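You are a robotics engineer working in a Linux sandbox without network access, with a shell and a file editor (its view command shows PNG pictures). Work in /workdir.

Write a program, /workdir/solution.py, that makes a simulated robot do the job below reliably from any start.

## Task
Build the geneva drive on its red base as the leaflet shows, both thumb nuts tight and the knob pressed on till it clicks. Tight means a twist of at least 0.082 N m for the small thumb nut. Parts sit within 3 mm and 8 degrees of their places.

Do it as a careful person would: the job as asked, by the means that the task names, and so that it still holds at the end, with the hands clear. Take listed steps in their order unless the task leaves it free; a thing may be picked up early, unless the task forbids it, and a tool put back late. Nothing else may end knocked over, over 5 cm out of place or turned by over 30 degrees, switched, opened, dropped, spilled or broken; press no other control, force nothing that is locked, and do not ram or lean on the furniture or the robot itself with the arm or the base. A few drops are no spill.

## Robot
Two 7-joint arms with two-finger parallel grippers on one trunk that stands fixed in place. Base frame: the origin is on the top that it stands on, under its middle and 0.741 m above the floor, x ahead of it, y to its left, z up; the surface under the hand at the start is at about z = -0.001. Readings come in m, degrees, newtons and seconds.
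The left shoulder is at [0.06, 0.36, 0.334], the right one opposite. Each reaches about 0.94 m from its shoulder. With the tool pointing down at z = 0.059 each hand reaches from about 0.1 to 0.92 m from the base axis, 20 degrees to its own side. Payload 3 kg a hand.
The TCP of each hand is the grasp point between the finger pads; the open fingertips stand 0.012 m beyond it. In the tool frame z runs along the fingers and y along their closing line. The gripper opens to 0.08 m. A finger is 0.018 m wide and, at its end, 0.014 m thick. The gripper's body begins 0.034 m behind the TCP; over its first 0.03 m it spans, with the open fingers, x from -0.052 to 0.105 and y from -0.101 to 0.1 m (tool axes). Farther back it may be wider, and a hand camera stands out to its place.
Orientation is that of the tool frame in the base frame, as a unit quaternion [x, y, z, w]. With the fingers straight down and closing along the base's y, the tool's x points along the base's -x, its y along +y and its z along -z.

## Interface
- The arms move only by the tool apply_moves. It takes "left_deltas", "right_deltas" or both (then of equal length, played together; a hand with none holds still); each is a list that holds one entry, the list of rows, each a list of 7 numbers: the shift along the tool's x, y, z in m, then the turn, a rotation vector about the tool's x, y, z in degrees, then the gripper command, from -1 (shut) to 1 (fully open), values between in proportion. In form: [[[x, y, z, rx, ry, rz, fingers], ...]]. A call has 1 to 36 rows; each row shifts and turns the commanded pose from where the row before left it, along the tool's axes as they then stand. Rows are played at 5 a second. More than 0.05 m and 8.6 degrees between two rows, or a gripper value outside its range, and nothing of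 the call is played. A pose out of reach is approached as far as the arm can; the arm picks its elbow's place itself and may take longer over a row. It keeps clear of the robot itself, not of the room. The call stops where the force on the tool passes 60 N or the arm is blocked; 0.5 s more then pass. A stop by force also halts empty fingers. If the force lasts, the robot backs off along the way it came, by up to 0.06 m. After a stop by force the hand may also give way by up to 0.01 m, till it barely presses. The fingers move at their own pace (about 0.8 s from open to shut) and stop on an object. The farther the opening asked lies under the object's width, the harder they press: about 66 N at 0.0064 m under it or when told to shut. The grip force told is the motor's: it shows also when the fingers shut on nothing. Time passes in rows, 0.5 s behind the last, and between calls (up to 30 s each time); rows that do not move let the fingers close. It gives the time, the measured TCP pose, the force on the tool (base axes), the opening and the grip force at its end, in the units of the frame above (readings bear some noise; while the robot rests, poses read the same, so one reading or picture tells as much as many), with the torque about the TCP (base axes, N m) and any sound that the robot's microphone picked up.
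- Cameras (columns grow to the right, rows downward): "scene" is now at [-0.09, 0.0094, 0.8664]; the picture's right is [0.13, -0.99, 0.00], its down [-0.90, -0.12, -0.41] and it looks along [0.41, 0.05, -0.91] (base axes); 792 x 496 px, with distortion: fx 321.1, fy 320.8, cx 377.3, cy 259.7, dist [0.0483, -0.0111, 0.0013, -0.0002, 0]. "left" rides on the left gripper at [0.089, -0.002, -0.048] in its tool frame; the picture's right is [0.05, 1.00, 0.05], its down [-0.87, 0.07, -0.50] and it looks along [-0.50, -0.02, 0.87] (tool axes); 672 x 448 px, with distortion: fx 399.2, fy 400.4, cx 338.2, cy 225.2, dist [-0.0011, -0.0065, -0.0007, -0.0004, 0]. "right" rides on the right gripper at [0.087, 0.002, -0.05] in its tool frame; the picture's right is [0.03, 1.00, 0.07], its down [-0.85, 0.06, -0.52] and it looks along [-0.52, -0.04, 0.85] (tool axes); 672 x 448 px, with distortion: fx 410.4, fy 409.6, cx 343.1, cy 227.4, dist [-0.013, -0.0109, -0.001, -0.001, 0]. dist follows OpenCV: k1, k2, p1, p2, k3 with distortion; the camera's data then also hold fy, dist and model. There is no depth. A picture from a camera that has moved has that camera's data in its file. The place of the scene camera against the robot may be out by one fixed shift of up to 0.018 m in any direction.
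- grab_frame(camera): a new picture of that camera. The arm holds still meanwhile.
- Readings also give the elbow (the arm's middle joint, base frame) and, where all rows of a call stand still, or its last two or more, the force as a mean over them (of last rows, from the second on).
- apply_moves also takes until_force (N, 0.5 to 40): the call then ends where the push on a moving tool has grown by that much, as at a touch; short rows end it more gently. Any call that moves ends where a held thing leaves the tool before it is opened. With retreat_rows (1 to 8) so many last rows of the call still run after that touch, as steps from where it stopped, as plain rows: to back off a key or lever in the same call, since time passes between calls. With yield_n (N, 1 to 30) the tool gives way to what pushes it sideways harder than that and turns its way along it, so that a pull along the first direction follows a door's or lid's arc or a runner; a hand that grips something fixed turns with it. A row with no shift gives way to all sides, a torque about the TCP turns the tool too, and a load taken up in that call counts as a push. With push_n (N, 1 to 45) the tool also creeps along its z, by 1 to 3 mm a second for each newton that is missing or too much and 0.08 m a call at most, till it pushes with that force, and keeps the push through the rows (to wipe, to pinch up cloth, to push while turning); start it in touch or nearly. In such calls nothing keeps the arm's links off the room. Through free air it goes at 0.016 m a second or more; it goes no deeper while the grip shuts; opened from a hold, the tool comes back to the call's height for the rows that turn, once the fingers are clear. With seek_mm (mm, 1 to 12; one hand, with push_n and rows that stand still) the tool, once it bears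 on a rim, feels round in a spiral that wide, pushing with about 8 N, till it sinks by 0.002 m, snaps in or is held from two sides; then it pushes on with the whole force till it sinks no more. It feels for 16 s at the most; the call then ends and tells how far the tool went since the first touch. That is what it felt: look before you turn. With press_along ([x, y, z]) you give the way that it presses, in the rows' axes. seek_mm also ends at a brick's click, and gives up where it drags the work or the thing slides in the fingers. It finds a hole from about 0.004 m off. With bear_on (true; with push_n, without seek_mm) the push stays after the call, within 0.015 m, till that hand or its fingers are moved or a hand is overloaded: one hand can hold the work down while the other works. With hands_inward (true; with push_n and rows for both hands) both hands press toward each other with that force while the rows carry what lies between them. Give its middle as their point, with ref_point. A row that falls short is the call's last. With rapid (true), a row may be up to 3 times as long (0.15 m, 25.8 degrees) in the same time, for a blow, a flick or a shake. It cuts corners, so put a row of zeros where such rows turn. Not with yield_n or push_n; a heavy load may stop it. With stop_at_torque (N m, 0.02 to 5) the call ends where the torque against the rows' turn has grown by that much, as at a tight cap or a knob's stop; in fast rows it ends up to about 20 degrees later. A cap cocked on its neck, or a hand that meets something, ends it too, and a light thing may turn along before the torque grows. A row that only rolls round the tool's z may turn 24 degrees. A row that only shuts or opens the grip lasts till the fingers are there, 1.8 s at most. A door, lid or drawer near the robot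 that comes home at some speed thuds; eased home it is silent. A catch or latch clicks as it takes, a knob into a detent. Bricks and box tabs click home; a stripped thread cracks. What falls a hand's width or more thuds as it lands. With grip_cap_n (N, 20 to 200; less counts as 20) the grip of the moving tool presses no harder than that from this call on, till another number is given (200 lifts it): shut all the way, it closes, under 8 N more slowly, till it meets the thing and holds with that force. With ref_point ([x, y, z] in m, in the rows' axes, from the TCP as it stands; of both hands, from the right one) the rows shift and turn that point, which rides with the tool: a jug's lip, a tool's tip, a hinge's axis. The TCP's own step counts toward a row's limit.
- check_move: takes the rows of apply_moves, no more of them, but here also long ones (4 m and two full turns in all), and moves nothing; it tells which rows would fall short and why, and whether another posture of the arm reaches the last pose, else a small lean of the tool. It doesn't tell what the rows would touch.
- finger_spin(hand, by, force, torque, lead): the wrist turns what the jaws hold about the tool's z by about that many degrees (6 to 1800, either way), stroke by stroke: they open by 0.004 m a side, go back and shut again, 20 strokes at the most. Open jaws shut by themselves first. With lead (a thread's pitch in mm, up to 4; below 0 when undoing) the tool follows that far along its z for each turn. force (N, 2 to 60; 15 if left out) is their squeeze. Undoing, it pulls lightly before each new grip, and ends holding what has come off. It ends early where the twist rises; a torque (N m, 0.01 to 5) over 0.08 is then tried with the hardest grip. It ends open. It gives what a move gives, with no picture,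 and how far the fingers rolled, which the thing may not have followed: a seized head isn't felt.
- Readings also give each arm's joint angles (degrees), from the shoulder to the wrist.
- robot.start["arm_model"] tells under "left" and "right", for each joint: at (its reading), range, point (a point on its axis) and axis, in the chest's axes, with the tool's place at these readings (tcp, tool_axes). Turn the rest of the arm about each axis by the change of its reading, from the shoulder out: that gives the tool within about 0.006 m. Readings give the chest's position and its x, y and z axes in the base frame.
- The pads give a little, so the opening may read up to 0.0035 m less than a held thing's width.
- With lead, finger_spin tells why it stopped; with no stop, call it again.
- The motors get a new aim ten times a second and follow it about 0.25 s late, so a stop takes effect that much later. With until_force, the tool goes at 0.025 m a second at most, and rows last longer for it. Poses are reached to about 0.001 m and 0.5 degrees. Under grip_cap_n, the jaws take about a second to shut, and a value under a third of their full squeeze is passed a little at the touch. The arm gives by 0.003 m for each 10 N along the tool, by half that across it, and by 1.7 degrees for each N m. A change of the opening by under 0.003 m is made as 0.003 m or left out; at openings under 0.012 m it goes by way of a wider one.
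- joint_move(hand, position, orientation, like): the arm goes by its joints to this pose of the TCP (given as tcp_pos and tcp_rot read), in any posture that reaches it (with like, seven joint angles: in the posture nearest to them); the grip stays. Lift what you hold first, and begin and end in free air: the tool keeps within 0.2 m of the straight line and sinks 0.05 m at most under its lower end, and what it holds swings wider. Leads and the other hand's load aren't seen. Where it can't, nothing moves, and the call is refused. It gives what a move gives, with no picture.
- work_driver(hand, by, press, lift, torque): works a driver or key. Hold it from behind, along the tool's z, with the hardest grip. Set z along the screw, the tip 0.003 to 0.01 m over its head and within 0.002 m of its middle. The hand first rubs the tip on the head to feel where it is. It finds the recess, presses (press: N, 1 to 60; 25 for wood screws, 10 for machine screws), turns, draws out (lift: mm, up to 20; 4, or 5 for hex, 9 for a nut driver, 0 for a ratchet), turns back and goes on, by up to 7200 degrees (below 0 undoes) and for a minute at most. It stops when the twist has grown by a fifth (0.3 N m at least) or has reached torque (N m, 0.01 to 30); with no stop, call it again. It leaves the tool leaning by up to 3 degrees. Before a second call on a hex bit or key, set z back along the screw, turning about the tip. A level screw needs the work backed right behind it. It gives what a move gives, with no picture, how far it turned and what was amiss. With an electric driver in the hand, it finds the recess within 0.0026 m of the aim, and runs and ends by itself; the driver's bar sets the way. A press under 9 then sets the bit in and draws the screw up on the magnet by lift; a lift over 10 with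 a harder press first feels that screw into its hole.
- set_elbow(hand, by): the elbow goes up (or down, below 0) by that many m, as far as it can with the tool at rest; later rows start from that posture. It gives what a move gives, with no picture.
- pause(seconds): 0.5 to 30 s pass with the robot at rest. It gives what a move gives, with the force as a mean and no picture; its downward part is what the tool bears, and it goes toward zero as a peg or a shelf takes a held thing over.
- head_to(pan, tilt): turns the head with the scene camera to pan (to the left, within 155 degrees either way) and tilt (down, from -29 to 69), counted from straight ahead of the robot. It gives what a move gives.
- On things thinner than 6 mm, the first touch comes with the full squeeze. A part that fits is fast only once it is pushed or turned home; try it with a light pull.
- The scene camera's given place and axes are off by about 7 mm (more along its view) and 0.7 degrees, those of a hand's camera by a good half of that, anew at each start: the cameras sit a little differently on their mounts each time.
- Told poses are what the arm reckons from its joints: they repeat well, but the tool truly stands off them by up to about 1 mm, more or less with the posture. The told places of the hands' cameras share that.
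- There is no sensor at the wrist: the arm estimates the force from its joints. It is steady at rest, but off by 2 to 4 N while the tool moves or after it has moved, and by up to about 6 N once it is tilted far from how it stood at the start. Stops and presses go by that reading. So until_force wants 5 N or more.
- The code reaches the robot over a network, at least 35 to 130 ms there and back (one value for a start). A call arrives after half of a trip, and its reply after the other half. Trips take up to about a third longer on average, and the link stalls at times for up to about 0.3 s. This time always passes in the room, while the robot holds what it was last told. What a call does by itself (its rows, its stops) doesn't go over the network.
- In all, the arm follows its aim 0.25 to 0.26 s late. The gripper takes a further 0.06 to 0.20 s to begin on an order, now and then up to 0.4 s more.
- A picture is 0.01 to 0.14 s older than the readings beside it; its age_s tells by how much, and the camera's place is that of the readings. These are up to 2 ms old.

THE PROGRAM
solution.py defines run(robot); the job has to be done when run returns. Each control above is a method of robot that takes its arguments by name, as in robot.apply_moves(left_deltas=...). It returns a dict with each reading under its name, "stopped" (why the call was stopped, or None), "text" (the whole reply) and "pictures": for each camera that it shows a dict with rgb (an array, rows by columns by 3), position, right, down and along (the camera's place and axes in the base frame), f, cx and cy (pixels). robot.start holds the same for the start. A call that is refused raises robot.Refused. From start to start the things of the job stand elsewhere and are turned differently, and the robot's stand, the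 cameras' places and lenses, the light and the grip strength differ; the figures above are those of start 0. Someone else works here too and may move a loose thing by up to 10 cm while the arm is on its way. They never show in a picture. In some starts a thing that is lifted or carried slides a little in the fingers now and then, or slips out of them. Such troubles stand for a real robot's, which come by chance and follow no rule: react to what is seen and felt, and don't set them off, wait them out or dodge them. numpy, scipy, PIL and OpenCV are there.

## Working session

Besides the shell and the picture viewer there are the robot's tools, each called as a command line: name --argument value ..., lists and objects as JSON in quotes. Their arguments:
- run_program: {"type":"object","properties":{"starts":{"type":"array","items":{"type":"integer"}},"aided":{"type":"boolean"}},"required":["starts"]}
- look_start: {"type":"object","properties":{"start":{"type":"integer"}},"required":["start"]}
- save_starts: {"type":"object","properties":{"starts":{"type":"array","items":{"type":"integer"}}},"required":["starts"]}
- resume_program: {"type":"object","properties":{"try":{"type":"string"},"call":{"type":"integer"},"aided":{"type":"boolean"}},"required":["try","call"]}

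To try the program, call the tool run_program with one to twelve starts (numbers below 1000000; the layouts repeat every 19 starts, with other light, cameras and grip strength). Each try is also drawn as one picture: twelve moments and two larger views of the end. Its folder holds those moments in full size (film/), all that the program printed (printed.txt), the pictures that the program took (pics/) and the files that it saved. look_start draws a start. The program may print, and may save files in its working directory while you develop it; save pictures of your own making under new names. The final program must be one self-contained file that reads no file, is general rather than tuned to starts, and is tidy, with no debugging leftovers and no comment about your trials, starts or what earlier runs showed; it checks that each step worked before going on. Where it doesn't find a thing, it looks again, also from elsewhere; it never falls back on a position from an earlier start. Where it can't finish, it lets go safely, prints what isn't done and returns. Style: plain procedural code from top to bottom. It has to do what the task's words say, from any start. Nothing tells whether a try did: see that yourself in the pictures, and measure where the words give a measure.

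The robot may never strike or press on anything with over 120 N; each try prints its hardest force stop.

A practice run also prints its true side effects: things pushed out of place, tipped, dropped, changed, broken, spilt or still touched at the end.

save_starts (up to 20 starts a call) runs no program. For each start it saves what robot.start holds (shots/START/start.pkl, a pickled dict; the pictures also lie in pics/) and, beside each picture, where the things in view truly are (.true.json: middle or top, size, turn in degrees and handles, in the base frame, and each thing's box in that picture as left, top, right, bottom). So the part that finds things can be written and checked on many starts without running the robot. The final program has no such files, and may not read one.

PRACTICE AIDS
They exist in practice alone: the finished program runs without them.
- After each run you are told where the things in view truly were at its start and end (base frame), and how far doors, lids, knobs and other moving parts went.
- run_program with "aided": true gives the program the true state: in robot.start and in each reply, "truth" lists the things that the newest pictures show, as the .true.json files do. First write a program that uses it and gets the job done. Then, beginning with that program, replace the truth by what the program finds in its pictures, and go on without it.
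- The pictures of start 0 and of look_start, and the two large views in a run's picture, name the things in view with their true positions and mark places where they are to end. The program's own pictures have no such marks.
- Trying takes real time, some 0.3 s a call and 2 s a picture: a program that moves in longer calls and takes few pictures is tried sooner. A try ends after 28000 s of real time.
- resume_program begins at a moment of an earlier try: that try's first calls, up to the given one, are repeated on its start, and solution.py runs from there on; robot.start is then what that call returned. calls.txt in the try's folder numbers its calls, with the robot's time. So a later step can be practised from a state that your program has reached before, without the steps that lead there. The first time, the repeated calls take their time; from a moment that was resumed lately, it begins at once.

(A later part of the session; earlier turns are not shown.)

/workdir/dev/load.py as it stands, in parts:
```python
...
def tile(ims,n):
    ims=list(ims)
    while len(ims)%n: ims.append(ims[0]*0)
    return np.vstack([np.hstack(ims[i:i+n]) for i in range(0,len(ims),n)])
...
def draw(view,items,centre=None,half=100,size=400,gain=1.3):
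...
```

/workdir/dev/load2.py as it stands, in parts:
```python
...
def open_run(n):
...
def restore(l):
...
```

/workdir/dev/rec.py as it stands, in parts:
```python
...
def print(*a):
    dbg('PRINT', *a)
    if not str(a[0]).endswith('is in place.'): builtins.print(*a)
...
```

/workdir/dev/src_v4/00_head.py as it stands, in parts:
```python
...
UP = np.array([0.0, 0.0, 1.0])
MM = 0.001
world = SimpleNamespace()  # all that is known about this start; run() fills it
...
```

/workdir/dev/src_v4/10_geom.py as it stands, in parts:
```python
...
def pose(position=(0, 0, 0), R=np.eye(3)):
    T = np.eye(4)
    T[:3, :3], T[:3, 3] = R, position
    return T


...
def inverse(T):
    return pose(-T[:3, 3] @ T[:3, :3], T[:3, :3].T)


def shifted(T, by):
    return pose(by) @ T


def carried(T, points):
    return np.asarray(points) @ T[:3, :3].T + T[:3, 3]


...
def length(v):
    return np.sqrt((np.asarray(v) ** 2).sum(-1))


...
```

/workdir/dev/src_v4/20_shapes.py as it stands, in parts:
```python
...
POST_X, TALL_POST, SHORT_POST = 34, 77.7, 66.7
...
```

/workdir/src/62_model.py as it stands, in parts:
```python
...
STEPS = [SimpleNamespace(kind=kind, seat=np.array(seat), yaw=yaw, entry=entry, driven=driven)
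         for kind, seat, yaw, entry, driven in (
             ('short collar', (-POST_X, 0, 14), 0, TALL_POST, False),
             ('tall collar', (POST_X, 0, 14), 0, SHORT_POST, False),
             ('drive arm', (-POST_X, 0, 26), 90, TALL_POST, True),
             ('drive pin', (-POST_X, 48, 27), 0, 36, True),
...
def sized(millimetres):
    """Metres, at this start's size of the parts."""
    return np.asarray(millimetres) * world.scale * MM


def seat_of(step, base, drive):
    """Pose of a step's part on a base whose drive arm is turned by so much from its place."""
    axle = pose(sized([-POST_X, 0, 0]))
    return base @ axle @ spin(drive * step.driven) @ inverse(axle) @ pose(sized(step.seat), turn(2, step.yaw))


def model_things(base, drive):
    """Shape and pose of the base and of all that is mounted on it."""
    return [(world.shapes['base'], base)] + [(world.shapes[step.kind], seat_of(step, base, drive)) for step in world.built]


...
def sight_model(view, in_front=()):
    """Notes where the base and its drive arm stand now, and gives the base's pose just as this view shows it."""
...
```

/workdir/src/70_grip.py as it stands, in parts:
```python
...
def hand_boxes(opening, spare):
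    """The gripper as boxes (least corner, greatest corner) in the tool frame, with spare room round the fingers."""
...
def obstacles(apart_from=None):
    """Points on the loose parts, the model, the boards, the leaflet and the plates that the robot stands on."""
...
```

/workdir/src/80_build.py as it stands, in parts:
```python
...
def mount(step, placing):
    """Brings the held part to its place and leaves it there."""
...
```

run_program --starts '[90,92,96,99,102,104,105,106]' --aided true

```text
start 90: the program ran to its end; ended at 1166 s after 525 calls; force stops 0; side effects: none; picture: runs/028_start90/film.png
truly, at the start (base frame, m): model base middle [0.282, -0.105, 0.029], turned -77.0 degrees; short collar middle [0.246, 0.154, 0.009], turned -40.0 degrees; tall collar middle [0.213, 0.197, 0.015], turned -3.0 degrees; drive arm middle [0.201, 0.284, 0.02], turned -109.0 degrees; drive pin middle [0.159, 0.085, 0.009], turned -14.0 degrees; lock cam middle [0.254, 0.101, 0.014], turned -9.0 degrees; star wheel middle [0.288, -0.307, 0.013], turned -97.0 degrees; blue crank middle [0.468, -0.363, 0.013], turned -7.0 degrees; small thumb nut middle [0.329, -0.446, 0.012], turned 145.0 degrees; small thumb nut middle [0.346, -0.246, 0.012], turned 102.0 degrees; crank knob middle [0.312, -0.393, 0.012], turned 54.0 degrees; geneva drive leaflet middle [0.563, -0.035, 0.125], turned -85.0 degrees; star board middle [0.348, -0.336, -0.002], turned -62.0 degrees
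truly, at the end (base frame, m): model base middle [0.278, -0.104, 0.029], turned -85.0 degrees; tall collar middle [0.281, -0.136, 0.016], turned -63.0 degrees; drive arm middle [0.288, -0.07, 0.036], turned 6.0 degrees; drive pin middle [0.321, -0.066, 0.031], turned -85.0 degrees; lock cam middle [0.27, -0.072, 0.037], turned 6.0 degrees; star wheel middle [0.281, -0.136, 0.037], turned -84.0 degrees; blue crank middle [0.256, -0.073, 0.057], turned 6.0 degrees; small thumb nut middle [0.275, -0.071, 0.066], turned -149.0 degrees; small thumb nut middle [0.281, -0.136, 0.055], turned 154.0 degrees; crank knob middle [0.235, -0.075, 0.071], turned -17.0 degrees
the left arm finds no free way
the left arm finds no free way
the left arm finds no free way
the left arm finds no free way
the left arm does not get there
the left arm finds no free way
the left arm finds no free way
The geneva drive is built.

start 92: the program ran to its end; ended at 841 s after 403 calls; force stops 0; side effects: none; picture: runs/028_start92/film.png
truly, at the start (base frame, m): model base middle [0.29, 0.026, 0.029], turned 158.0 degrees; short collar middle [0.482, 0.17, 0.009], turned -132.0 degrees; tall collar middle [0.396, 0.208, 0.014], turned -35.0 degrees; drive arm middle [0.311, 0.218, 0.022], turned 149.0 degrees; drive pin middle [0.432, 0.382, 0.003], turned -9.0 degrees; lock cam middle [0.518, 0.257, 0.014], turned -164.0 degrees; star wheel middle [0.264, -0.166, 0.013], turned -69.0 degrees; blue crank middle [0.424, -0.172, 0.009], turned -124.0 degrees; small thumb nut middle [0.395, -0.238, 0.011], turned -150.0 degrees; small thumb nut middle [0.376, -0.317, 0.011], turned 147.0 degrees; crank knob middle [0.322, -0.271, 0.012], turned -63.0 degrees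; geneva drive leaflet middle [0.605, -0.024, 0.123], turned -104.0 degrees; star board middle [0.292, -0.25, -0.003], turned -100.0 degrees; cam board middle [0.415, 0.242, -0.003], turned -102.0 degrees
truly, at the end (base frame, m): model base middle [0.289, 0.029, 0.029], turned 157.0 degrees; drive arm middle [0.315, 0.004, 0.036], turned -113.0 degrees; drive pin middle [0.301, -0.028, 0.031], turned -72.0 degrees; lock cam middle [0.323, 0.021, 0.037], turned -113.0 degrees; star wheel middle [0.258, 0.042, 0.037], turned -23.0 degrees; blue crank middle [0.328, 0.034, 0.058], turned -113.0 degrees; small thumb nut middle [0.32, 0.016, 0.067], turned -129.0 degrees; small thumb nut middle [0.258, 0.042, 0.056], turned 158.0 degrees; crank knob middle [0.337, 0.055, 0.072], turned 92.0 degrees
The geneva drive is built.

start 96: the program ran to its end; ended at 926 s after 393 calls; force stops 0; side effects: none; picture: runs/028_start96/film.png
truly, at the start (base frame, m): model base middle [0.358, 0.011, 0.032], turned -93.0 degrees; short collar middle [0.252, 0.249, 0.01], turned -133.0 degrees; tall collar middle [0.174, 0.226, 0.016], turned -81.0 degrees; drive arm middle [0.385, 0.181, 0.025], turned -153.0 degrees; drive pin middle [0.208, 0.175, 0.009], turned -2.0 degrees; lock cam middle [0.202, 0.339, 0.015], turned -160.0 degrees; star wheel middle [0.288, -0.213, 0.014], turned 98.0 degrees; blue crank middle [0.419, -0.226, 0.014], turned 171.0 degrees; small thumb nut middle [0.422, -0.275, 0.013], turned -167.0 degrees; small thumb nut middle [0.411, -0.179, 0.013], turned 35.0 degrees; crank knob middle [0.501, -0.303, 0.013], turned -154.0 degrees; geneva drive leaflet middle [0.597, 0.045, 0.123], turned -74.0 degrees;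 star board middle [0.385, -0.281, -0.003], turned -66.0 degrees
truly, at the end (base frame, m): model base middle [0.357, 0.013, 0.032], turned -93.0 degrees; drive arm middle [0.373, 0.048, 0.04], turned -2.0 degrees; drive pin middle [0.41, 0.047, 0.034], turned -28.0 degrees; lock cam middle [0.353, 0.049, 0.041], turned -3.0 degrees; star wheel middle [0.355, -0.024, 0.041], turned 87.0 degrees; blue crank middle [0.337, 0.05, 0.063], turned -3.0 degrees; small thumb nut middle [0.359, 0.049, 0.073], turned 50.0 degrees; small thumb nut middle [0.355, -0.024, 0.061], turned -102.0 degrees; crank knob middle [0.313, 0.051, 0.078], turned 68.0 degrees
the fingers do not get round the lock cam
the model is not where it was
The geneva drive is built.

start 99: the program ran to its end; ended at 1110 s after 471 calls; force stops 0; side effects: none; picture: runs/028_start99/film.png
truly, at the start (base frame, m): model base middle [0.286, 0.069, 0.03], turned -134.0 degrees; short collar middle [0.181, 0.298, 0.011], turned 12.0 degrees; tall collar middle [0.175, 0.231, 0.004], turned -102.0 degrees; drive arm middle [0.32, 0.245, 0.024], turned 129.0 degrees; drive pin middle [0.264, 0.192, 0.005], turned 91.0 degrees; lock cam middle [0.252, 0.412, 0.014], turned 50.0 degrees; star wheel middle [0.296, -0.166, 0.014], turned 125.0 degrees; blue crank middle [0.482, -0.169, 0.014], turned 91.0 degrees; small thumb nut middle [0.29, -0.265, 0.004], turned -144.0 degrees; small thumb nut middle [0.442, -0.258, 0.013], turned 170.0 degrees; crank knob middle [0.384, -0.264, 0.014], turned 15.0 degrees; geneva drive leaflet middle [0.534, 0.204, 0.126], turned -76.0 degrees; star board middle [0.4, -0.224, -0.001], turned -79.0 degrees; cam board middle [0.284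, 0.314, -0.001], turned -77.0 degrees
truly, at the end (base frame, m): model base middle [0.286, 0.07, 0.03], turned -134.0 degrees; tall collar middle [0.264, 0.047, 0.018], turned -121.0 degrees; drive arm middle [0.318, 0.085, 0.037], turned -43.0 degrees; drive pin middle [0.343, 0.062, 0.032], turned 36.0 degrees; lock cam middle [0.305, 0.097, 0.038], turned -43.0 degrees; star wheel middle [0.264, 0.047, 0.038], turned 136.0 degrees; blue crank middle [0.295, 0.107, 0.058], turned -43.0 degrees; small thumb nut middle [0.264, 0.047, 0.056], turned -82.0 degrees; small thumb nut middle [0.309, 0.094, 0.067], turned 105.0 degrees; crank knob middle [0.279, 0.121, 0.072], turned 139.0 degrees
joint_move was refused: it found no way there; nothing moved
joint_move was refused: it found no way there; nothing moved
joint_move was refused: it found no way there; nothing moved
joint_move was refused: it found no way there; nothing moved
the knob slipped out of the fingers
The geneva drive is built.

start 102: the program ran to its end; ended at 996 s after 430 calls; force stops 0; side effects: none; picture: runs/028_start102/film.png
truly, at the start (base frame, m): model base middle [0.313, 0.089, 0.036], turned 81.0 degrees; short collar middle [0.293, 0.455, 0.009], turned -3.0 degrees; tall collar middle [0.225, 0.319, 0.009], turned 150.0 degrees; drive arm middle [0.286, 0.259, 0.029], turned -136.0 degrees; drive pin middle [0.452, 0.23, 0.01], turned 146.0 degrees; lock cam middle [0.454, 0.382, 0.02], turned 27.0 degrees; star wheel middle [0.231, -0.203, 0.019], turned -62.0 degrees; blue crank middle [0.415, -0.156, 0.019], turned 111.0 degrees; small thumb nut middle [0.431, -0.289, 0.018], turned 109.0 degrees; small thumb nut middle [0.313, -0.26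, 0.018], turned -106.0 degrees; crank knob middle [0.221, -0.306, 0.007], turned 58.0 degrees; geneva drive leaflet middle [0.59, 0.013, 0.13], turned -85.0 degrees; star board middle [0.345, -0.239, 0.004], turned -67.0 degrees; cam board middle [0.353, 0.339, 0.004], turned -89.0 degrees
truly, at the end (base frame, m): model base middle [0.313, 0.089, 0.036], turned 81.0 degrees; tall collar middle [0.318, 0.122, 0.023], turned 139.0 degrees; drive arm middle [0.295, 0.058, 0.043], turned 170.0 degrees; drive pin middle [0.261, 0.064, 0.038], turned 98.0 degrees; lock cam middle [0.313, 0.055, 0.044], turned 171.0 degrees; star wheel middle [0.318, 0.122, 0.044], turned -9.0 degrees; blue crank middle [0.327, 0.053, 0.064], turned 170.0 degrees; small thumb nut middle [0.318, 0.122, 0.063], turned 31.0 degrees; small thumb nut middle [0.308, 0.056, 0.074], turned -169.0 degrees; crank knob middle [0.349, 0.049, 0.078], turned 179.0 degrees
the nut slipped out of the fingers
The geneva drive is built.

start 104: the program ran to its end; ended at 1036 s after 491 calls; force stops 0; side effects: none; picture: runs/028_start104/film.png
truly, at the start (base frame, m): model base middle [0.288, -0.01, 0.04], turned -180.0 degrees; short collar middle [0.388, 0.308, 0.017], turned 62.0 degrees; tall collar middle [0.227, 0.301, 0.023], turned 145.0 degrees; drive arm middle [0.317, 0.16, 0.032], turned 112.0 degrees; drive pin middle [0.262, 0.138, 0.024], turned 121.0 degrees; lock cam middle [0.393, 0.232, 0.023], turned -94.0 degrees; star wheel middle [0.288, -0.285, 0.022], turned 80.0 degrees; blue crank middle [0.357, -0.356, 0.022], turned 82.0 degrees; small thumb nut middle [0.466, -0.21, 0.02], turned 173.0 degrees; small thumb nut middle [0.385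, -0.224, 0.02], turned 171.0 degrees; crank knob middle [0.513, -0.237, 0.008], turned -134.0 degrees; geneva drive leaflet middle [0.606, 0.04, 0.131], turned -82.0 degrees; star board middle [0.378, -0.318, 0.005], turned -79.0 degrees; cam board middle [0.31, 0.236, 0.005], turned -83.0 degrees
truly, at the end (base frame, m): model base middle [0.288, -0.009, 0.04], turned -180.0 degrees; drive arm middle [0.324, -0.023, 0.047], turned -90.0 degrees; drive pin middle [0.325, -0.061, 0.041], turned 112.0 degrees; lock cam middle [0.325, -0.003, 0.048], turned -89.0 degrees; star wheel middle [0.252, -0.009, 0.048], turned 90.0 degrees; blue crank middle [0.324, 0.012, 0.071], turned -89.0 degrees; small thumb nut middle [0.252, -0.009, 0.069], turned 50.0 degrees; small thumb nut middle [0.325, -0.009, 0.081], turned 175.0 degrees; crank knob middle [0.324, 0.037, 0.086], turned -167.0 degrees
joint_move was refused: it found no way there; nothing moved
joint_move was refused: it found no way there; nothing moved
joint_move was refused: it found no way there; nothing moved
joint_move was refused: it found no way there; nothing moved
the tall collar does not go onto its seat
The geneva drive is built.

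start 105: the program ran to its end; ended at 1135 s after 495 calls; force stops 0; side effects: none; picture: runs/028_start105/film.png
truly, at the start (base frame, m): model base middle [0.245, -0.003, 0.033], turned 173.0 degrees; short collar middle [0.374, 0.224, 0.013], turned -85.0 degrees; tall collar middle [0.209, 0.229, 0.019], turned -80.0 degrees; drive arm middle [0.234, 0.416, 0.022], turned -58.0 degrees; lock cam middle [0.318, 0.294, 0.018], turned 66.0 degrees; star wheel middle [0.223, -0.17, 0.017], turned -20.0 degrees; blue crank middle [0.191, -0.284, 0.012], turned -106.0 degrees; small thumb nut middle [0.388, -0.155, 0.016], turned 58.0 degrees; small thumb nut middle [0.331, -0.295, 0.016], turned 72.0 degrees; crank knob middle [0.254, -0.275, 0.016], turned -163.0 degrees; geneva drive leaflet middle [0.563, 0.009, 0.128], turned -89.0 degrees; star board middle [0.309, -0.245, 0.002], turned -88.0 degrees; cam board middle [0.313, 0.296, 0.002], turned -90.0 degrees
truly, at the end (base frame, m): model base middle [0.241, 0.003, 0.033], turned 173.0 degrees; tall collar middle [0.209, 0.007, 0.02], turned 80.0 degrees; drive arm middle [0.271, -0.014, 0.04], turned -103.0 degrees; drive pin middle [0.263, -0.047, 0.035], turned 176.0 degrees; lock cam middle [0.275, 0.003, 0.041], turned -104.0 degrees; star wheel middle [0.209, 0.007, 0.041], turned -98.0 degrees; blue crank middle [0.278, 0.017, 0.061], turned -102.0 degrees; small thumb nut middle [0.209, 0.007, 0.06], turned -79.0 degrees; small thumb nut middle [0.274, -0.002, 0.07], turned -142.0 degrees; crank knob middle [0.283, 0.039, 0.075], turned 75.0 degrees
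joint_move was refused: it found no way there; nothing moved
the knob does not go onto its seat
The geneva drive is built.

start 106: the program ran to its end; ended at 954 s after 404 calls; force stops 0; side effects: none; picture: runs/028_start106/film.png
truly, at the start (base frame, m): model base middle [0.24, 0.114, 0.035], turned 169.0 degrees; short collar middle [0.441, 0.394, 0.014], turned 154.0 degrees; tall collar middle [0.295, -0.188, 0.019], turned 107.0 degrees; drive arm middle [0.433, 0.449, 0.028], turned 169.0 degrees; drive pin middle [0.243, 0.346, 0.008], turned 153.0 degrees; lock cam middle [0.328, -0.114, 0.019], turned -153.0 degrees; star wheel middle [0.305, 0.434, 0.018], turned -158.0 degrees; blue crank middle [0.4, 0.317, 0.018], turned 159.0 degrees; small thumb nut middle [0.151, -0.242, 0.016], turned 55.0 degrees; small thumb nut middle [0.224, -0.051, 0.016], turned 125.0 degrees; crank knob middle [0.26, -0.078, 0.017], turned 68.0 degrees; geneva drive leaflet middle [0.545, 0.036, 0.128], turned -110.0 degrees; star board middle [0.362, 0.366, 0.001], turned -89.0 degrees; cam board middle [0.222, -0.146, 0.001], turned -91.0 degrees
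truly, at the end (base frame, m): model base middle [0.24, 0.113, 0.035], turned 168.0 degrees; tall collar middle [0.205, 0.12, 0.021], turned 131.0 degrees; drive arm middle [0.271, 0.093, 0.042], turned -102.0 degrees; drive pin middle [0.263, 0.058, 0.037], turned 95.0 degrees; lock cam middle [0.275, 0.112, 0.043], turned -102.0 degrees; star wheel middle [0.205, 0.12, 0.044], turned 168.0 degrees; blue crank middle [0.278, 0.126, 0.065], turned -102.0 degrees; small thumb nut middle [0.274, 0.106, 0.075], turned 171.0 degrees; small thumb nut middle [0.205, 0.12, 0.063], turned 132.0 degrees; crank knob middle [0.283, 0.149, 0.08], turned 38.0 degrees
the right arm finds no free way
the right arm finds no free way
The geneva drive is built.
```

```bash
cd /workdir && sed -n '/close knob/,$p' runs/028_start105/debug.txt | cut -c1-175; echo; grep -B22 -A3 "does not go onto" runs/028_start104/debug.txt | cut -c1-175
```

```text
[399 t945 v78] close knob ('knob', array([ 254.3 , -275.49,   16.39]), 'lean', 88, 'weight', 144)
[399 t945 v78] take knob right tilt 58 w 17.5 cost 10.6 [ -29.   19.    8.  158. -137.  -31.    9.]
[411 t964 v79]     take share 0.42 [-0.04  0.68  0.17]
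[414 t969 v79]    taken gap 16.5
[418 t973 v79] REFUSED right [7.8, -14.1, -0.4, 168.5, -84.0, -23.3, 0.5] [39.8, -7.0, -3.6, 146.9, -37.7, 23.2, -4.4] [-30.7, -25.1, 0.5, 120.2, 0.4, 84.9, -75.4] [[ 78.04 19
[418 t973 v79] PRINT joint_move was refused: it found no way there; nothing moved
[424 t982 v80]     held [0.46, 0.66] [ 2.38 -0.17 -0.52] [ 0.51  8.15 -0.33] gap 16.5
[424 t982 v80]     model 0.67 2479 [0.59 0.03 0.4 ] [ 0.05 -0.16  0.14] drive 0.8
[425 t984 v80]     lower to [287.84  46.48  80.63]
[426 t986 v80]     apply_moves {'until_force': 7} [288.1  46.4  92.5] F [0.3, 1.0, 4.5] stopped in row 6 (right hand): the force on the tool changed by as much as was asked; t
[427 t1003 v80]     apply_moves {'push_n': 8, 'seek_mm': 2} [288.6  43.8  86.5] F [-0.6, 0.7, 9.2] None  
[427 t1003 v80]     lowered False [ 0.76 -2.68  5.87]
[430 t1005 v81]     held [0.64, 0.67] [ 0.01 -0.02 -0.  ] [ 0.11  0.01 -0.12] gap 16.5
[430 t1005 v81]     model 0.68 2713 [4.73 0.06 0.04] [ 0.04 -0.18 -0.19] drive -7.0
[431 t1007 v81]     lower to [290.35  44.99  80.24]
[432 t1008 v81]     apply_moves {'until_force': 7} [290.3  45.5  92.2] F [0.9, 1.8, 3.0] stopped in row 4 (right hand): the force on the tool changed by as much as was asked; 
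[433 t1025 v81]     apply_moves {'push_n': 8, 'seek_mm': 2} [288.1  46.6  86.6] F [-3.0, -0.9, 11.6] None  
[433 t1025 v81]     lowered False [-2.25  1.61  6.36]
[436 t1027 v82]     held [0.64, 0.64] [ 0.02 -0.03 -0.01] [ 0.13 -0.03 -0.13] gap 16.5
[436 t1027 v82]     model 0.68 2675 [ 0.44 -1.93  0.3 ] [ 0.02 -0.15  0.9 ] drive -6.8
[437 t1030 v82]     lower to [288.87  47.96  80.52]
[438 t1031 v82]     apply_moves {'until_force': 7} [289.7  47.7  92.2] F [0.3, 0.2, 4.3] stopped in row 5 (right hand): the force on the tool changed by as much as was asked; 
[439 t1048 v82]     apply_moves {'push_n': 8, 'seek_mm': 2} [287.4  47.9  86.1] F [-0.6, -0.5, 11.4] None  
[439 t1048 v82]     lowered False [-1.47 -0.06  5.58]
[440 t1050 v82] PRINT the knob does not go onto its seat
[441 t1051 v82] set_down [ 0.27 -0.19  0.01] 0
[445 t1055 v83]     held [0.65, 0.67] [-0.    0.03 -0.08] [-0.08  0.08  0.06] gap 16.5
[447 t1061 v83]     apply_moves {'until_force': 7} [ 276.5 -180.8   29.9] F [-0.6, 2.4, 2.8] stopped in row 9 (right hand): the force on the tool changed by as much as was ask
[454 t1068 v85]     model 0.65 2649 [-1.17  0.04  0.05] [0.18 0.07 0.24] drive -5.6
[454 t1068 v85]     on_post knob None
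[456 t1071 v86]     model 0.63 2546 [0.13 0.13 0.07] [ 0.1  -0.01 -0.03] drive -5.7
[456 t1071 v86]     on_post knob None
[464 t1084 v87]     SWIVEL left [-24.6, -66.8, -31.5, 149.9, 26.7, 137.0, -80.0] [-5.0, -81.0, -41.0, 152.0, 26.0, 127.0, -58.0]
[469 t1093 v88] close knob ('knob', array([ 268.5 , -184.72,   22.18]), 'lean', 0, 'weight', 158)
[469 t1093 v88] take knob left tilt 0 w 17.5 cost 0.6 [ 70.  28.  -1. 120.   1.  32. -49.]
[473 t1098 v89]     take share 0.55 [0.18 0.   0.08]
[476 t1102 v89]    taken gap 16.5
[482 t1109 v90]     held [0.53, 0.54] [ 0.12 -0.47 -0.03] [0.06 0.08 0.11] gap 16.5
[482 t1109 v90]     model 0.62 2454 [-0.08 -0.57 -0.24] [ 0.08  0.   -0.12] drive -5.6
[483 t1111 v90]     lower to [284.59  39.88  87.07]
[484 t1115 v90]     lowered True [-0.19 -0.08  0.43]
[485 t1118 v90]     apply_moves {'push_n': 12} [285.3  39.6  86.8] F [-1.7, 3.4, 12.0] None  
[486 t1120 v90]     apply_moves {'push_n': 18} [285.4  39.6  86.4] F [-0.7, 6.4, 17.8] None  
[487 t1123 v90]     apply_moves {'push_n': 25} [285.9  39.3  85.2] F [-1.1, 9.3, 25.8] None snap 
[491 t1128 v91]     model 0.65 2757 [ 0.89  0.99 -0.02] [ 0.04  0.03 -0.01] drive -5.5
[491 t1128 v91]     on_post knob (0.44, -0.8)
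[491 t1128 v91] PRINT The knob is in place.
[491 t1128 v91] PRINT The geneva drive is built.
[494 t1134 v91] END cpu 55.043242759 MB 294 []

[153 t198 v28]     lower to [255.23  -9.13  37.25]
[154 t201 v28]     apply_moves {'until_force': 7} [254.9  -9.2  73.5] F [-1.2, 1.1, 1.2] stopped in row 14 (right hand): the force on the tool changed by as much as was asked;
[155 t202 v28]     apply_moves {'until_force': 15} [254.9  -9.1  73.2] F [-2.1, 1.6, -0.6] stopped in row 4 (right hand): the force on the tool changed by as much as was asked
[158 t205 v28]     apply_moves {'until_force': 11} [255.1  -9.3  73.6] F [-2.3, 1.3, 0.5] stopped in row 3 (right hand): the force on the tool changed by as much as was asked;
[161 t208 v28]     apply_moves {'until_force': 11} [254.9  -9.2  73.7] F [0.3, 0.7, 0.5] stopped in row 3 (right hand): the force on the tool changed by as much as was asked; 
[164 t211 v28]     apply_moves {'until_force': 11} [254.9  -8.9  73.8] F [-1.2, 0.2, -0.5] stopped in row 5 (right hand): the force on the tool changed by as much as was asked
[167 t214 v28]     apply_moves {'until_force': 11} [254.8  -9.2  73.6] F [-3.0, -1.7, 1.0] stopped in row 3 (right hand): the force on the tool changed by as much as was asked
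[170 t216 v28]     apply_moves {'until_force': 11} [254.8  -8.9  72.7] F [-1.4, -0.7, 2.1] stopped in row 4 (right hand): the force on the tool changed by as much as was asked
[173 t219 v28]     apply_moves {'until_force': 11} [254.9  -9.3  73.3] F [-1.3, -1.1, 0.9] stopped in row 3 (right hand): the force on the tool changed by as much as was asked
[173 t219 v28]     lowered False [-0.33 -0.17 36.05]
[176 t222 v29]     held [0.72, 0.83] [-0.13  0.01  0.09] [ 0.03 -0.15  0.09] gap 22.2
[176 t222 v29]     model 0.81 1633 [-0.04 -0.06  0.22] [-0.09  0.26  0.  ] drive 0.0
[177 t223 v29]     lower to [255.41  -9.06  37.21]
[178 t227 v29]     apply_moves {'until_force': 7} [255.   -9.1  74.9] F [-1.8, 0.9, -0.1] stopped in row 13 (right hand): the force on the tool changed by as much as was asked
[179 t228 v29]     apply_moves {'until_force': 15} [254.8  -9.   73.4] F [-0.9, 1.3, 0.3] stopped in row 4 (right hand): the force on the tool changed by as much as was asked;
[182 t231 v29]     apply_moves {'until_force': 11} [255.   -9.1  73.8] F [-2.8, 0.3, -2.2] stopped in row 3 (right hand): the force on the tool changed by as much as was asked
[185 t234 v29]     apply_moves {'until_force': 11} [255.1  -9.2  73.8] F [-1.2, 0.4, 0.1] stopped in row 4 (right hand): the force on the tool changed by as much as was asked;
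[188 t236 v29]     apply_moves {'until_force': 11} [254.8  -9.1  74.1] F [-1.2, 1.0, 0.4] stopped in row 4 (right hand): the force on the tool changed by as much as was asked;
[191 t239 v29]     apply_moves {'until_force': 11} [255.2  -9.4  74.1] F [0.1, 2.0, 0.5] stopped in row 4 (right hand): the force on the tool changed by as much as was asked; 
[194 t242 v29]     apply_moves {'until_force': 11} [255.1  -9.1  74.1] F [-1.1, -0.6, -0.1] stopped in row 4 (right hand): the force on the tool changed by as much as was aske
[197 t245 v29]     apply_moves {'until_force': 11} [255.   -9.3  74. ] F [-1.6, -1.2, 1.0] stopped in row 3 (right hand): the force on the tool changed by as much as was asked
[197 t245 v29]     lowered False [-0.41 -0.24 36.79]
[198 t247 v29] PRINT the tall collar does not go onto its seat
[199 t248 v29] set_down [ 0.45 -0.37  0.01] 0
[201 t251 v30]     held [0.14, 0.81] [ 1.44 -0.01  1.36] [-0.05 -2.78 -0.23] gap 22.2
[203 t256 v30]     apply_moves {'until_force': 7} [ 451.4 -366.7   36.7] F [-0.8, 0.8, 0.1] stopped in row 9 (right hand): the force on the tool changed by as much as was aske
```

```bash
cd /workdir && grep -B7 -A5 "model is not where" runs/028_start96/debug.txt | cut -c1-175; echo; sed -n '/close nut/,/close knob/p' runs/028_start90/debug.txt | grep -v "held\|share" | cut -c1-130
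```

```text
[376 t893 v69]     lower to [318.78  53.53  86.76]
[377 t895 v69]     apply_moves {'until_force': 7} [318.7  53.7  95.7] F [1.7, -0.3, 1.2] stopped in row 9 (right hand): the force on the tool changed by as much as was asked; 
[378 t901 v69]     apply_moves {'push_n': 8, 'seek_mm': 2} [320.5  55.   86.4] F [2.2, 0.9, 2.4] stopped in row 10 (right hand): it sank and bears again, or is held from two s
[378 t901 v69]     lowered True [ 1.72  1.47 -0.36]
[379 t904 v69]     apply_moves {'push_n': 12} [320.4  55.2  85.7] F [1.3, -0.1, 10.6] None  
[380 t906 v69]     apply_moves {'push_n': 18} [320.5  55.7  85.2] F [-0.8, -1.5, 18.5] None  
[381 t909 v69]     apply_moves {'push_n': 25} [320.3  56.1  84.5] F [-3.4, -3.0, 24.7] None snap 
[385 t914 v70] PRINT the model is not where it was
[388 t918 v72]     model 0.7 3089 [ 0.02 -0.02  0.07] [-0.14  0.08  0.11] drive 0.3
[388 t918 v72]     on_post knob (0.54, 2.9)
[390 t921 v73]     model 0.65 2447 [0.03 0.1  0.21] [ 0.01 -0.03  0.06] drive 0.6
[390 t921 v73]     on_post knob (0.48, 0.7)
[390 t921 v73] PRINT The knob is in place.

[286 t455 v62] close nut ('nut', array([ 329.24, -445.39,    9.34]), 'lean', 2, 'weight', 295)
[286 t455 v62] take nut right tilt -15 w 24.4 cost 3.5 [  -6.   -1.  -12.  165.    0.   30. -187.]
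[293 t469 v63]    taken gap 23.8
[293 t469 v63] set_down [ 0.39 -0.38  0.  ] 0
[304 t486 v66] close nut ('nut', array([ 396.36, -380.26,   11.15]), 'lean', 0, 'weight', 299)
[304 t486 v66] take nut right tilt 0 w 24.4 cost 0.7 [ -4.   2.   0. 167.  -0.  11. -61.]
[311 t495 v67]    taken gap 23.400000000000002
[317 t503 v68]     model 0.6 3300 [ 0.08 -0.19 -0.21] [ 0.1  -0.03 -0.12] drive 0.8
[318 t505 v68]     screw to [275.55 -75.72  74.25]
[319 t506 v68]     apply_moves {'until_force': 6} [275.4 -76.1  83.9] F [-2.3, -0.9, 1.2] stopped in row 5 (right hand): the force
[320 t514 v68]     finger_spin {} [274.9 -75.7  83.5] F [-2.3, -0.5, 0.9] None  150.0
[322 t528 v68]     finger_spin {} [275.6 -75.8  83.2] F [-1.5, 0.3, -0.1] None  150.0
[324 t541 v68]     finger_spin {} [275.4 -75.3  83. ] F [-1.8, -0.6, 0.5] None  150.0
[326 t554 v68]     finger_spin {} [276.1 -76.6  80.7] F [-0.5, 0.2, 1.5] None  150.0
[328 t568 v68]     finger_spin {} [275.5 -76.4  80.6] F [-1.2, -1.5, 0.1] None  150.0
[330 t581 v68]     finger_spin {} [275.7 -76.5  80.4] F [-1.7, -0.5, -0.6] None  150.0
[332 t595 v68]     finger_spin {} [275.8 -76.5  80.4] F [-1.5, -0.2, 0.9] None  150.0
[334 t609 v68]     finger_spin {} [275.5 -76.6  78.1] F [-1.6, -0.7, 0.2] None  150.0
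[336 t622 v68]     finger_spin {} [275.7 -77.3  78. ] F [-1.5, 0.4, -0.3] None  150.0
[338 t636 v68]     finger_spin {} [277.1 -76.8  77.8] F [-0.7, -1.0, 0.5] None  150.0
[340 t649 v68]     finger_spin {} [276.5 -76.5  75.1] F [-1.8, 0.0, 0.7] None  150.0
[342 t663 v68]     finger_spin {} [276.5 -76.9  76.3] F [-1.8, -0.6, -0.1] None  150.0
[344 t676 v68]     finger_spin {} [276.4 -77.4  74.8] F [-1.7, -1.7, 1.1] None  150.0
[346 t690 v68]     finger_spin {} [276.4 -77.3  74.7] F [-1.0, 1.0, -0.1] None  150.0
[348 t703 v68]     finger_spin {} [277.  -76.1  75. ] F [-2.4, 0.8, -0.2] None  150.0
[350 t716 v68]     finger_spin {} [275.9 -77.1  74.8] F [-1.5, -0.2, 0.2] None  150.0
[352 t737 v68]     finger_spin {} [275.5 -76.7  73.5] F [-1.7, -0.3, -0.4] the twist at the wrist rose to the torque asked for  10
[354 t739 v69]     model 0.67 3232 [ 0.59 -4.09  0.08] [ 0.09 -0.01 -6.97] drive 0.9
[354 t739 v69]     on_post nut (0.61, 0.5)
[354 t739 v69] PRINT The nut is in place.
[360 t746 v71] close nut ('nut', array([ 345.79, -246.04,   11.01]), 'lean', 0, 'weight', 233)
[360 t746 v71] take nut left tilt 0 w 24.4 cost 2.6 [ 65.  36.  -0.  99.   0.  45. -75.]
[371 t766 v72]    taken gap 23.8
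[375 t772 v73]     model 0.6 3671 [0.06 0.22 0.26] [-0.14  0.09 -0.23] drive 0.3
[376 t774 v73]     screw to [ 282.82 -141.84   64.46]
[377 t776 v73]     apply_moves {'until_force': 6} [ 282.6 -141.2   73. ] F [-0.5, -0.2, 2.3] stopped in row 6 (left hand): the for
[378 t784 v73]     finger_spin {} [ 280.4 -143.9   72.4] F [1.4, -1.8, 1.7] None  150.0
[380 t785 v74]     model 0.68 2890 [ 2.03 -2.59  0.01] [-0.15 -0.06 -0.68] drive 0.8
[380 t785 v74]     on_post nut (0.52, 8.5)
[382 t788 v75]     model 0.67 2400 [0.13 0.01 0.08] [-0.04 -0.03 -0.08] drive 0.7
[382 t788 v75]     on_post nut (0.58, 9.0)
[384 t790 v76]     model 0.67 2682 [-0.18 -0.12 -0.14] [-0.09 -0.03 -0.01] drive 0.5
[384 t790 v76]     on_post nut (0.58, 8.7)
[384 t790 v76] take nut left tilt 0 w 24.4 cost 0.7 [ 68.  19.  -2. 128.   1.  34. -19.]
[391 t801 v77]    taken gap 23.8
[392 t809 v77]     finger_spin {} [ 280.  -143.4   72.2] F [1.1, 0.3, 0.9] None  150.0
[394 t822 v77]     finger_spin {} [ 279.7 -142.3   72. ] F [0.2, -0.8, 1.2] None  150.0
[396 t835 v77]     finger_spin {} [ 279.8 -142.7   71.2] F [0.9, -2.4, 1.4] None  150.0
[398 t848 v77]     finger_spin {} [ 279.3 -140.4   70.9] F [0.1, -1.0, 2.2] None  150.0
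[400 t862 v77]     finger_spin {} [ 279.1 -140.1   68.2] F [0.1, -1.4, 1.1] None  150.0
[402 t863 v78]     model 0.68 2932 [-1.85  0.68 -0.16] [-0.03 -0.1   0.18] drive 0.8
[402 t863 v78]     on_post nut (0.59, 6.0)
[404 t866 v79]     model 0.67 2521 [-0.18  0.13 -0.19] [ 0.06 -0.04 -0.05] drive 0.6
[404 t866 v79]     on_post nut (0.62, 6.2)
[406 t868 v80]     model 0.68 2780 [ 0.16  0.13 -0.13] [-0.01 -0.08  0.03] drive 0.5
[406 t868 v80]     on_post nut (0.59, 6.2)
[406 t868 v80] take nut left tilt 0 w 24.4 cost 0.7 [ 68.  19.  -2. 128.   1.  34. -19.]
[413 t879 v81]    taken gap 23.8
[414 t886 v81]     finger_spin {} [ 280.3 -141.9   68.9] F [1.6, -2.3, 2.9] None  150.0
[416 t900 v81]     finger_spin {} [ 280.1 -140.3   68.8] F [1.4, -0.9, 1.1] None  150.0
[418 t913 v81]     finger_spin {} [ 280.  -141.1   68.1] F [1.2, -1.1, 1.4] None  150.0
[420 t926 v81]     finger_spin {} [ 279.4 -138.9   67.5] F [0.3, -2.0, 1.5] None  150.0
[422 t940 v81]     finger_spin {} [ 280.3 -137.9   67.3] F [0.4, -1.3, 1.2] None  150.0
[424 t941 v82]     model 0.67 2887 [-2.6   0.56 -0.01] [ 0.09 -0.08  0.13] drive 0.8
[424 t941 v82]     on_post nut (0.56, 3.3)
[426 t944 v83]     model 0.67 2494 [ 0.02 -0.02 -0.22] [ 0.13 -0.05 -0.02] drive 0.7
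[426 t944 v83]     on_post nut (0.62, 3.5)
[428 t946 v84]     model 0.68 2756 [-0.26 -0.1   0.07] [ 0.08 -0.09  0.04] drive 0.6
[428 t946 v84]     on_post nut (0.55, 3.8)
[428 t946 v84] take nut left tilt 0 w 24.4 cost 0.7 [ 68.  18.  -2. 128.   1.  33. -19.]
[435 t957 v85]    taken gap 23.8
[436 t965 v85]     finger_spin {} [ 280.8 -139.4   67.2] F [-0.6, -1.9, 1.1] None  150.0
[438 t978 v85]     finger_spin {} [ 281.2 -137.5   66.9] F [-0.2, -1.7, 2.3] None  150.0
[440 t992 v85]     finger_spin {} [ 281.9 -136.7   66.2] F [-0.7, -1.1, 2.2] None  150.0
[442 t1005 v85]     finger_spin {} [ 279.5 -135.2   65.8] F [-0.2, -2.5, 1.6] None  150.0
[444 t1006 v86]     model 0.68 2947 [-2.03 -0.14 -0.08] [-0.12 -0.07  0.11] drive 0.7
[444 t1006 v86]     on_post nut (0.53, 1.5)
[444 t1006 v86] take nut left tilt 0 w 24.4 cost 0.9 [ 68.  18.  -2. 129.   1.  33. -19.]
[453 t1020 v87]    taken gap 23.8
[454 t1028 v87]     finger_spin {} [ 280.1 -136.6   64.7] F [2.5, -1.4, 0.8] None  150.0
[456 t1050 v87]     finger_spin {} [ 281.  -135.2   64.2] F [0.6, -2.3, 1.3] the twist at the wrist rose to the torque asked for  
[458 t1051 v88]     model 0.68 3489 [-1.07 -0.01 -0.2 ] [ 0.   -0.02 -0.17] drive 0.7
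[458 t1051 v88]     on_post nut (0.41, 0.5)
[458 t1051 v88] PRINT The nut is in place.
[464 t1063 v89]     SWIVEL left [-22.0, -67.3, -32.2, 146.9, 24.5, 130.5, -92.8] [-7.0, -78.0, -39.0, 149.0, 23.0, 123.0, -77.0]
[468 t1070 v90] close knob ('knob', array([ 312.07, -392.82,   12.18]), 'lean', 88, 'weight', 119)
```

```bash
cd /workdir && grep -B10 -m1 "lower to \[255.23" runs/028_start104/debug.txt | cut -c1-175; sed -n 486,493p runs/028_start105/calls.txt | cut -c1-300; cat > dev/t35.py <<'E'
exec(open('/workdir/dev/load2.py').read())
ims=[]
for a in sys.argv[1:]:
    run,i=a.split(':'); d,L=open_run(run); v=restore(L[int(i)])
    items=model_things(world.base,world.drive)+([(world.held.shape,v.tool@world.held.pose)] if world.held else [])
    v.others=items
    ims.append(draw(v,items,half=336,size=600)[100:500])
cv2.imwrite('dev/a.png',tile(ims,min(2,len(ims))))
E
python3 dev/t35.py 028_start104:28 028_start105:80 028_start105:81 028_start96:70
```

```text
[131 t177 v27]     apply_moves {'until_force': 15} [254.6  -9.3  73.2] F [-2.2, -0.5, 1.2] stopped in row 8 (right hand): the force on the tool changed by as much as was asked
[134 t180 v27]     apply_moves {'until_force': 11} [254.5  -9.2  72.3] F [0.1, -0.4, 0.2] stopped in row 4 (right hand): the force on the tool changed by as much as was asked;
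[137 t182 v27]     apply_moves {'until_force': 11} [254.8  -9.1  73.1] F [0.5, 0.4, -0.4] stopped in row 3 (right hand): the force on the tool changed by as much as was asked;
[140 t185 v27]     apply_moves {'until_force': 11} [254.5  -9.2  72.7] F [-0.7, 0.7, -0.1] stopped in row 3 (right hand): the force on the tool changed by as much as was asked
[143 t188 v27]     apply_moves {'until_force': 11} [254.9  -9.2  73. ] F [-1.2, 1.5, 0.0] stopped in row 3 (right hand): the force on the tool changed by as much as was asked;
[146 t190 v27]     apply_moves {'until_force': 11} [254.7  -8.9  72.8] F [-2.1, -0.3, 0.6] stopped in row 5 (right hand): the force on the tool changed by as much as was asked
[149 t193 v27]     apply_moves {'until_force': 11} [254.7  -9.1  72.5] F [-1.2, -1.6, 0.1] stopped in row 3 (right hand): the force on the tool changed by as much as was asked
[149 t193 v27]     lowered False [-0.37 -0.03 35.05]
[152 t196 v28]     held [0.73, 0.85] [-0.27 -0.03 -0.01] [ 0.03 -0.12  0.04] gap 22.2
[152 t196 v28]     model 0.8 1598 [0.08 0.03 0.33] [-0.08  0.28 -0.  ] drive 0.0
[153 t198 v28]     lower to [255.23  -9.13  37.25]
486 1120.4 s apply_moves
487 1123.0 s apply_moves
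488 1124.8 s apply_moves
489 1126.8 s apply_moves
490 1128.0 s apply_moves
491 1128.2 s grab_frame
492 1130.1 s joint_move
493 1133.3 s joint_move
```

View /workdir/dev/a.png

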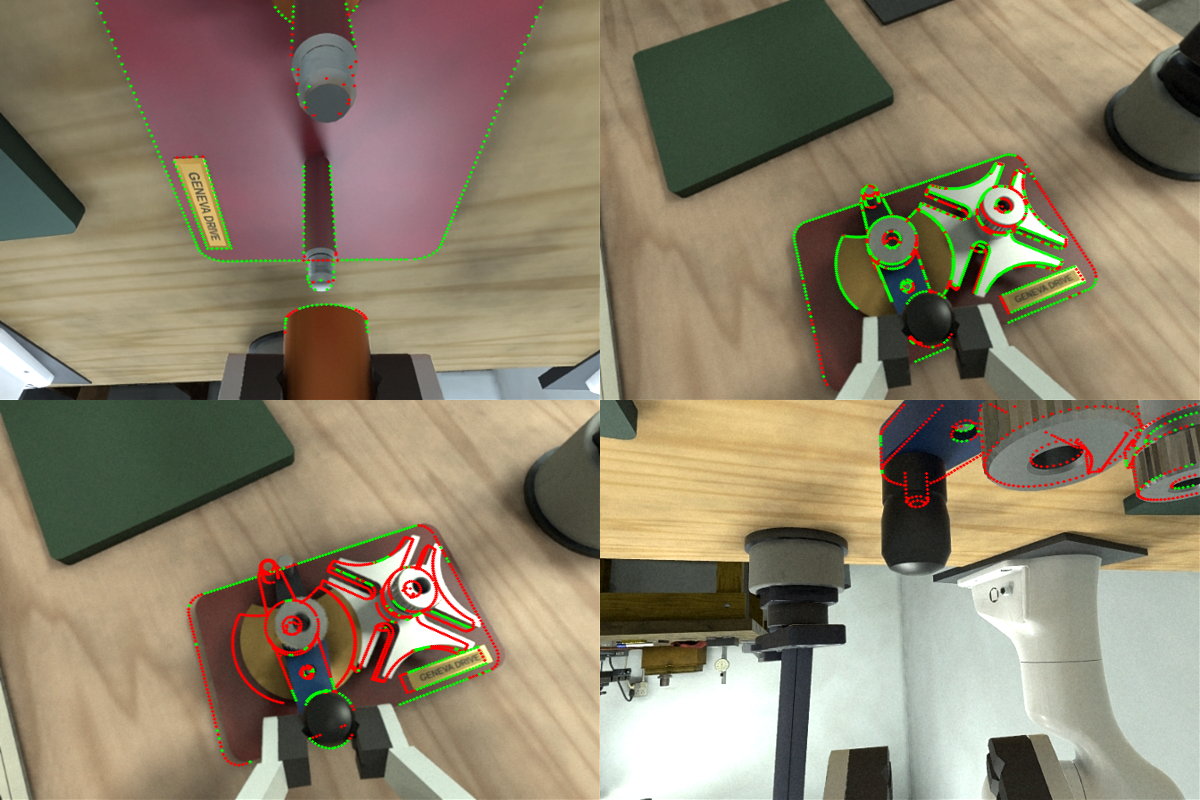

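```bash
cd /workdir && cat > dev/t36.py <<'E'
exec(open('/workdir/dev/load2.py').read())
for run,i,pos in (('028_start104',28,[254.9,-9.2,73.3]),('028_start105',81,[288.1,46.6,86.6])):
    d,L=open_run(run); v=restore(L[i]); sight_model(v,[(world.held.shape,v.tool@world.held.pose)])
    T=pose(np.array(pos)*MM,v.tool[:3,:3]); print(run,'tilt',np.degrees(np.arctan2(T[2,0],-T[2,2])),'cam',(world.mount[v.hand]@world.mount_error[v.hand])[:3,3]*1000)
    print(' tall post top',carried(inverse(T)@world.base,sized([-POST_X,0,TALL_POST]))*1000)
    boxes=hand_boxes(v.gap,0)
    for (shape,P),name in zip(model_things(world.base,world.drive),['base']+[s.kind for s in world.built]):
        local=carried(inverse(T)@P,shape.skin); l=local.copy(); l[:,1]=abs(l[:,1])
        D=np.maximum(boxes[:,None,0]-l,l-boxes[:,None,1]).max(2); k=np.unravel_index(D.argmin(),D.shape)
        print('  ',name,round(D.min()*1000,1),k[0],local[k[1]]*1000)
    print(' held origin',world.held.pose[:3,3]*1000)
E
python3 dev/t36.py; grep "take tall" runs/028_start104/debug.txt | cut -c1-150
```

```text
028_start104 tilt -14.600883111058183 cam [ 90.288  -3.28  -47.076]
 tall post top [ 65.776  -0.127 -25.934]
   base 5.7 0 [ 2.661 -5.443 14.769]
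   short collar 56.4 1 [67.414  0.048 30.68 ]
 held origin [ 3.42  -0.07  23.262]
028_start105 tilt 49.580285748836445 cam [ 96.173  -8.462 -54.046]
 tall post top [21.734 -4.909 49.861]
   base 35.8 0 [19.976 -3.92  47.8  ]
   short collar 61.4 0 [-23.587  -5.243  73.429]
   tall collar 66.8 0 [-5.323 58.495 78.783]
   drive arm 27.5 0 [-3.027 -2.413 39.51 ]
   drive pin 85.9 0 [ 28.857 -10.207  97.859]
   lock cam 30.5 0 [-24.628  -4.495  42.505]
   star wheel 36.8 0 [-20.668  41.806  48.819]
   crank 6.6 0 [-5.968  1.663 18.25 ]
   nut 24.3 0 [18.766 -4.664 36.277]
   nut 42.6 0 [20.276 59.061 54.632]
 held origin [-7.363 -0.239 20.591]
[115 t152 v25] take tall collar right tilt -15 w 23.3 cost 2.5 [ 46.  43.  30. 105. -15.  28. -45.]
[216 t270 v35] take tall collar right tilt 0 w 23.3 cost 0.7 [ -1.   7.   0. 158.  -0.  16. -11.]
```

```bash
cd /workdir && grep -B5 -A1 "do not get round" runs/028_start96/debug.txt | cut -c1-260; cat > dev/t37.py <<'E'
exec(open('/workdir/dev/load2.py').read())
as_view=lambda l:None
R=[]
for d in sorted(sum([glob.glob(f'/workdir/runs/{a}*') for a in sys.argv[1:]],[])):
    try: d,L=open_run(d.split('/')[-1])
    except Exception: continue
    for i,l in enumerate(L):
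        if l['world']['held']:
            l['world'].setdefault('red',0); restore(l); h=world.held
            cam=(world.mount[h.hand]@world.mount_error[h.hand])[:3,3]
            Ts=[('take',h.tool)]
            if 'line_up' in l['tag']:
                seat=seat_of(STEPS[len(world.built)],world.base,world.drive)
                Ts.append(('mount',shifted(l['tool'],(seat[2,3]-(l['tool']@h.pose)[2,3])*UP)))
            P=obstacles()
            for name,T in Ts:
                c=carried(T,cam); Q=np.r_[P,[[c[0],c[1],world.table]]]; k=length(Q-c).argmin()
                R.append((round(length(Q[k]-c)*1000,1),d[-11:],i,h.kind,name,h.hand,(carried(inverse(T),Q[k])*1000).round(),(cam*1000).round()))
for r in sorted(R,key=lambda r:r[0])[:14]: print(*r)
E
python3 dev/t37.py 015 019 022 023 028
```

```text
[148 t233 v37] PRINT The drive pin is in place.
[156 t243 v39] close lock cam ('lock cam', array([202.09, 339.2 ,  15.48]), 'lean', 0, 'weight', 1072)
[156 t243 v39] take lock cam left tilt -15 w 27.7 cost 8.1 [  33.   16.  -45.  163. -146.  -25.  -23.]
[168 t265 v40]     take share 0.77 [-0.29 -0.33 -0.04]
[170 t268 v40]     SHORT t of reach, approached as far as the arm can: row 7 (row 7: the arm would meet the robot's body; short by 0.004 m and 0.0 degrees) [19.3, 21.8, -34.4, 164.6, -131.1, -18.8, -42.0]
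[170 t268 v40] PRINT the fingers do not get round the lock cam
[181 t285 v42] close lock cam ('lock cam', array([201.99, 339.26,  15.12]), 'lean', 0, 'weight', 788)
12.8 022_start89 25 short collar mount left [ 73. -15. -40.] [ 79.  -4. -40.]
16.8 015_start82 26 tall collar mount right [ 73.   1. -38.] [ 86.   3. -47.]
17.0 023_start96 21 short collar mount right [ 76.  -2. -38.] [ 92.  -6. -42.]
17.3 015_start76 28 short collar mount right [ 71.  -2. -38.] [ 86.   1. -48.]
18.7 022_start88 26 tall collar mount left [ 73.  16. -40.] [ 83.  -0. -42.]
19.8 028_start90 21 short collar mount right [ 67.  -1. -35.] [ 83.   4. -45.]
21.6 023_start96 43 lock cam take right [101.   7. -27.] [ 92.  -6. -42.]
21.8 015_start83 89 tall collar take right [ 97.  -4. -32.] [ 86.  -4. -51.]
22.2 015_start78 81 knob mount left [ 93.  -4. -27.] [ 93.  -2. -49.]
24.6 28_start104 28 tall collar mount right [ 66.  -4. -43.] [ 90.  -3. -47.]
24.9 023_start90 21 short collar mount right [ 64.  16. -35.] [ 83.   4. -45.]
25.0 023_start92 21 short collar mount left [ 70.  -1. -38.] [ 92.  -5. -51.]
25.1 28_start104 27 tall collar mount right [ 66.  -3. -43.] [ 90.  -3. -47.]
25.2 23_start104 34 tall collar mount right [ 66.  -3. -43.] [ 91.  -2. -47.]
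```

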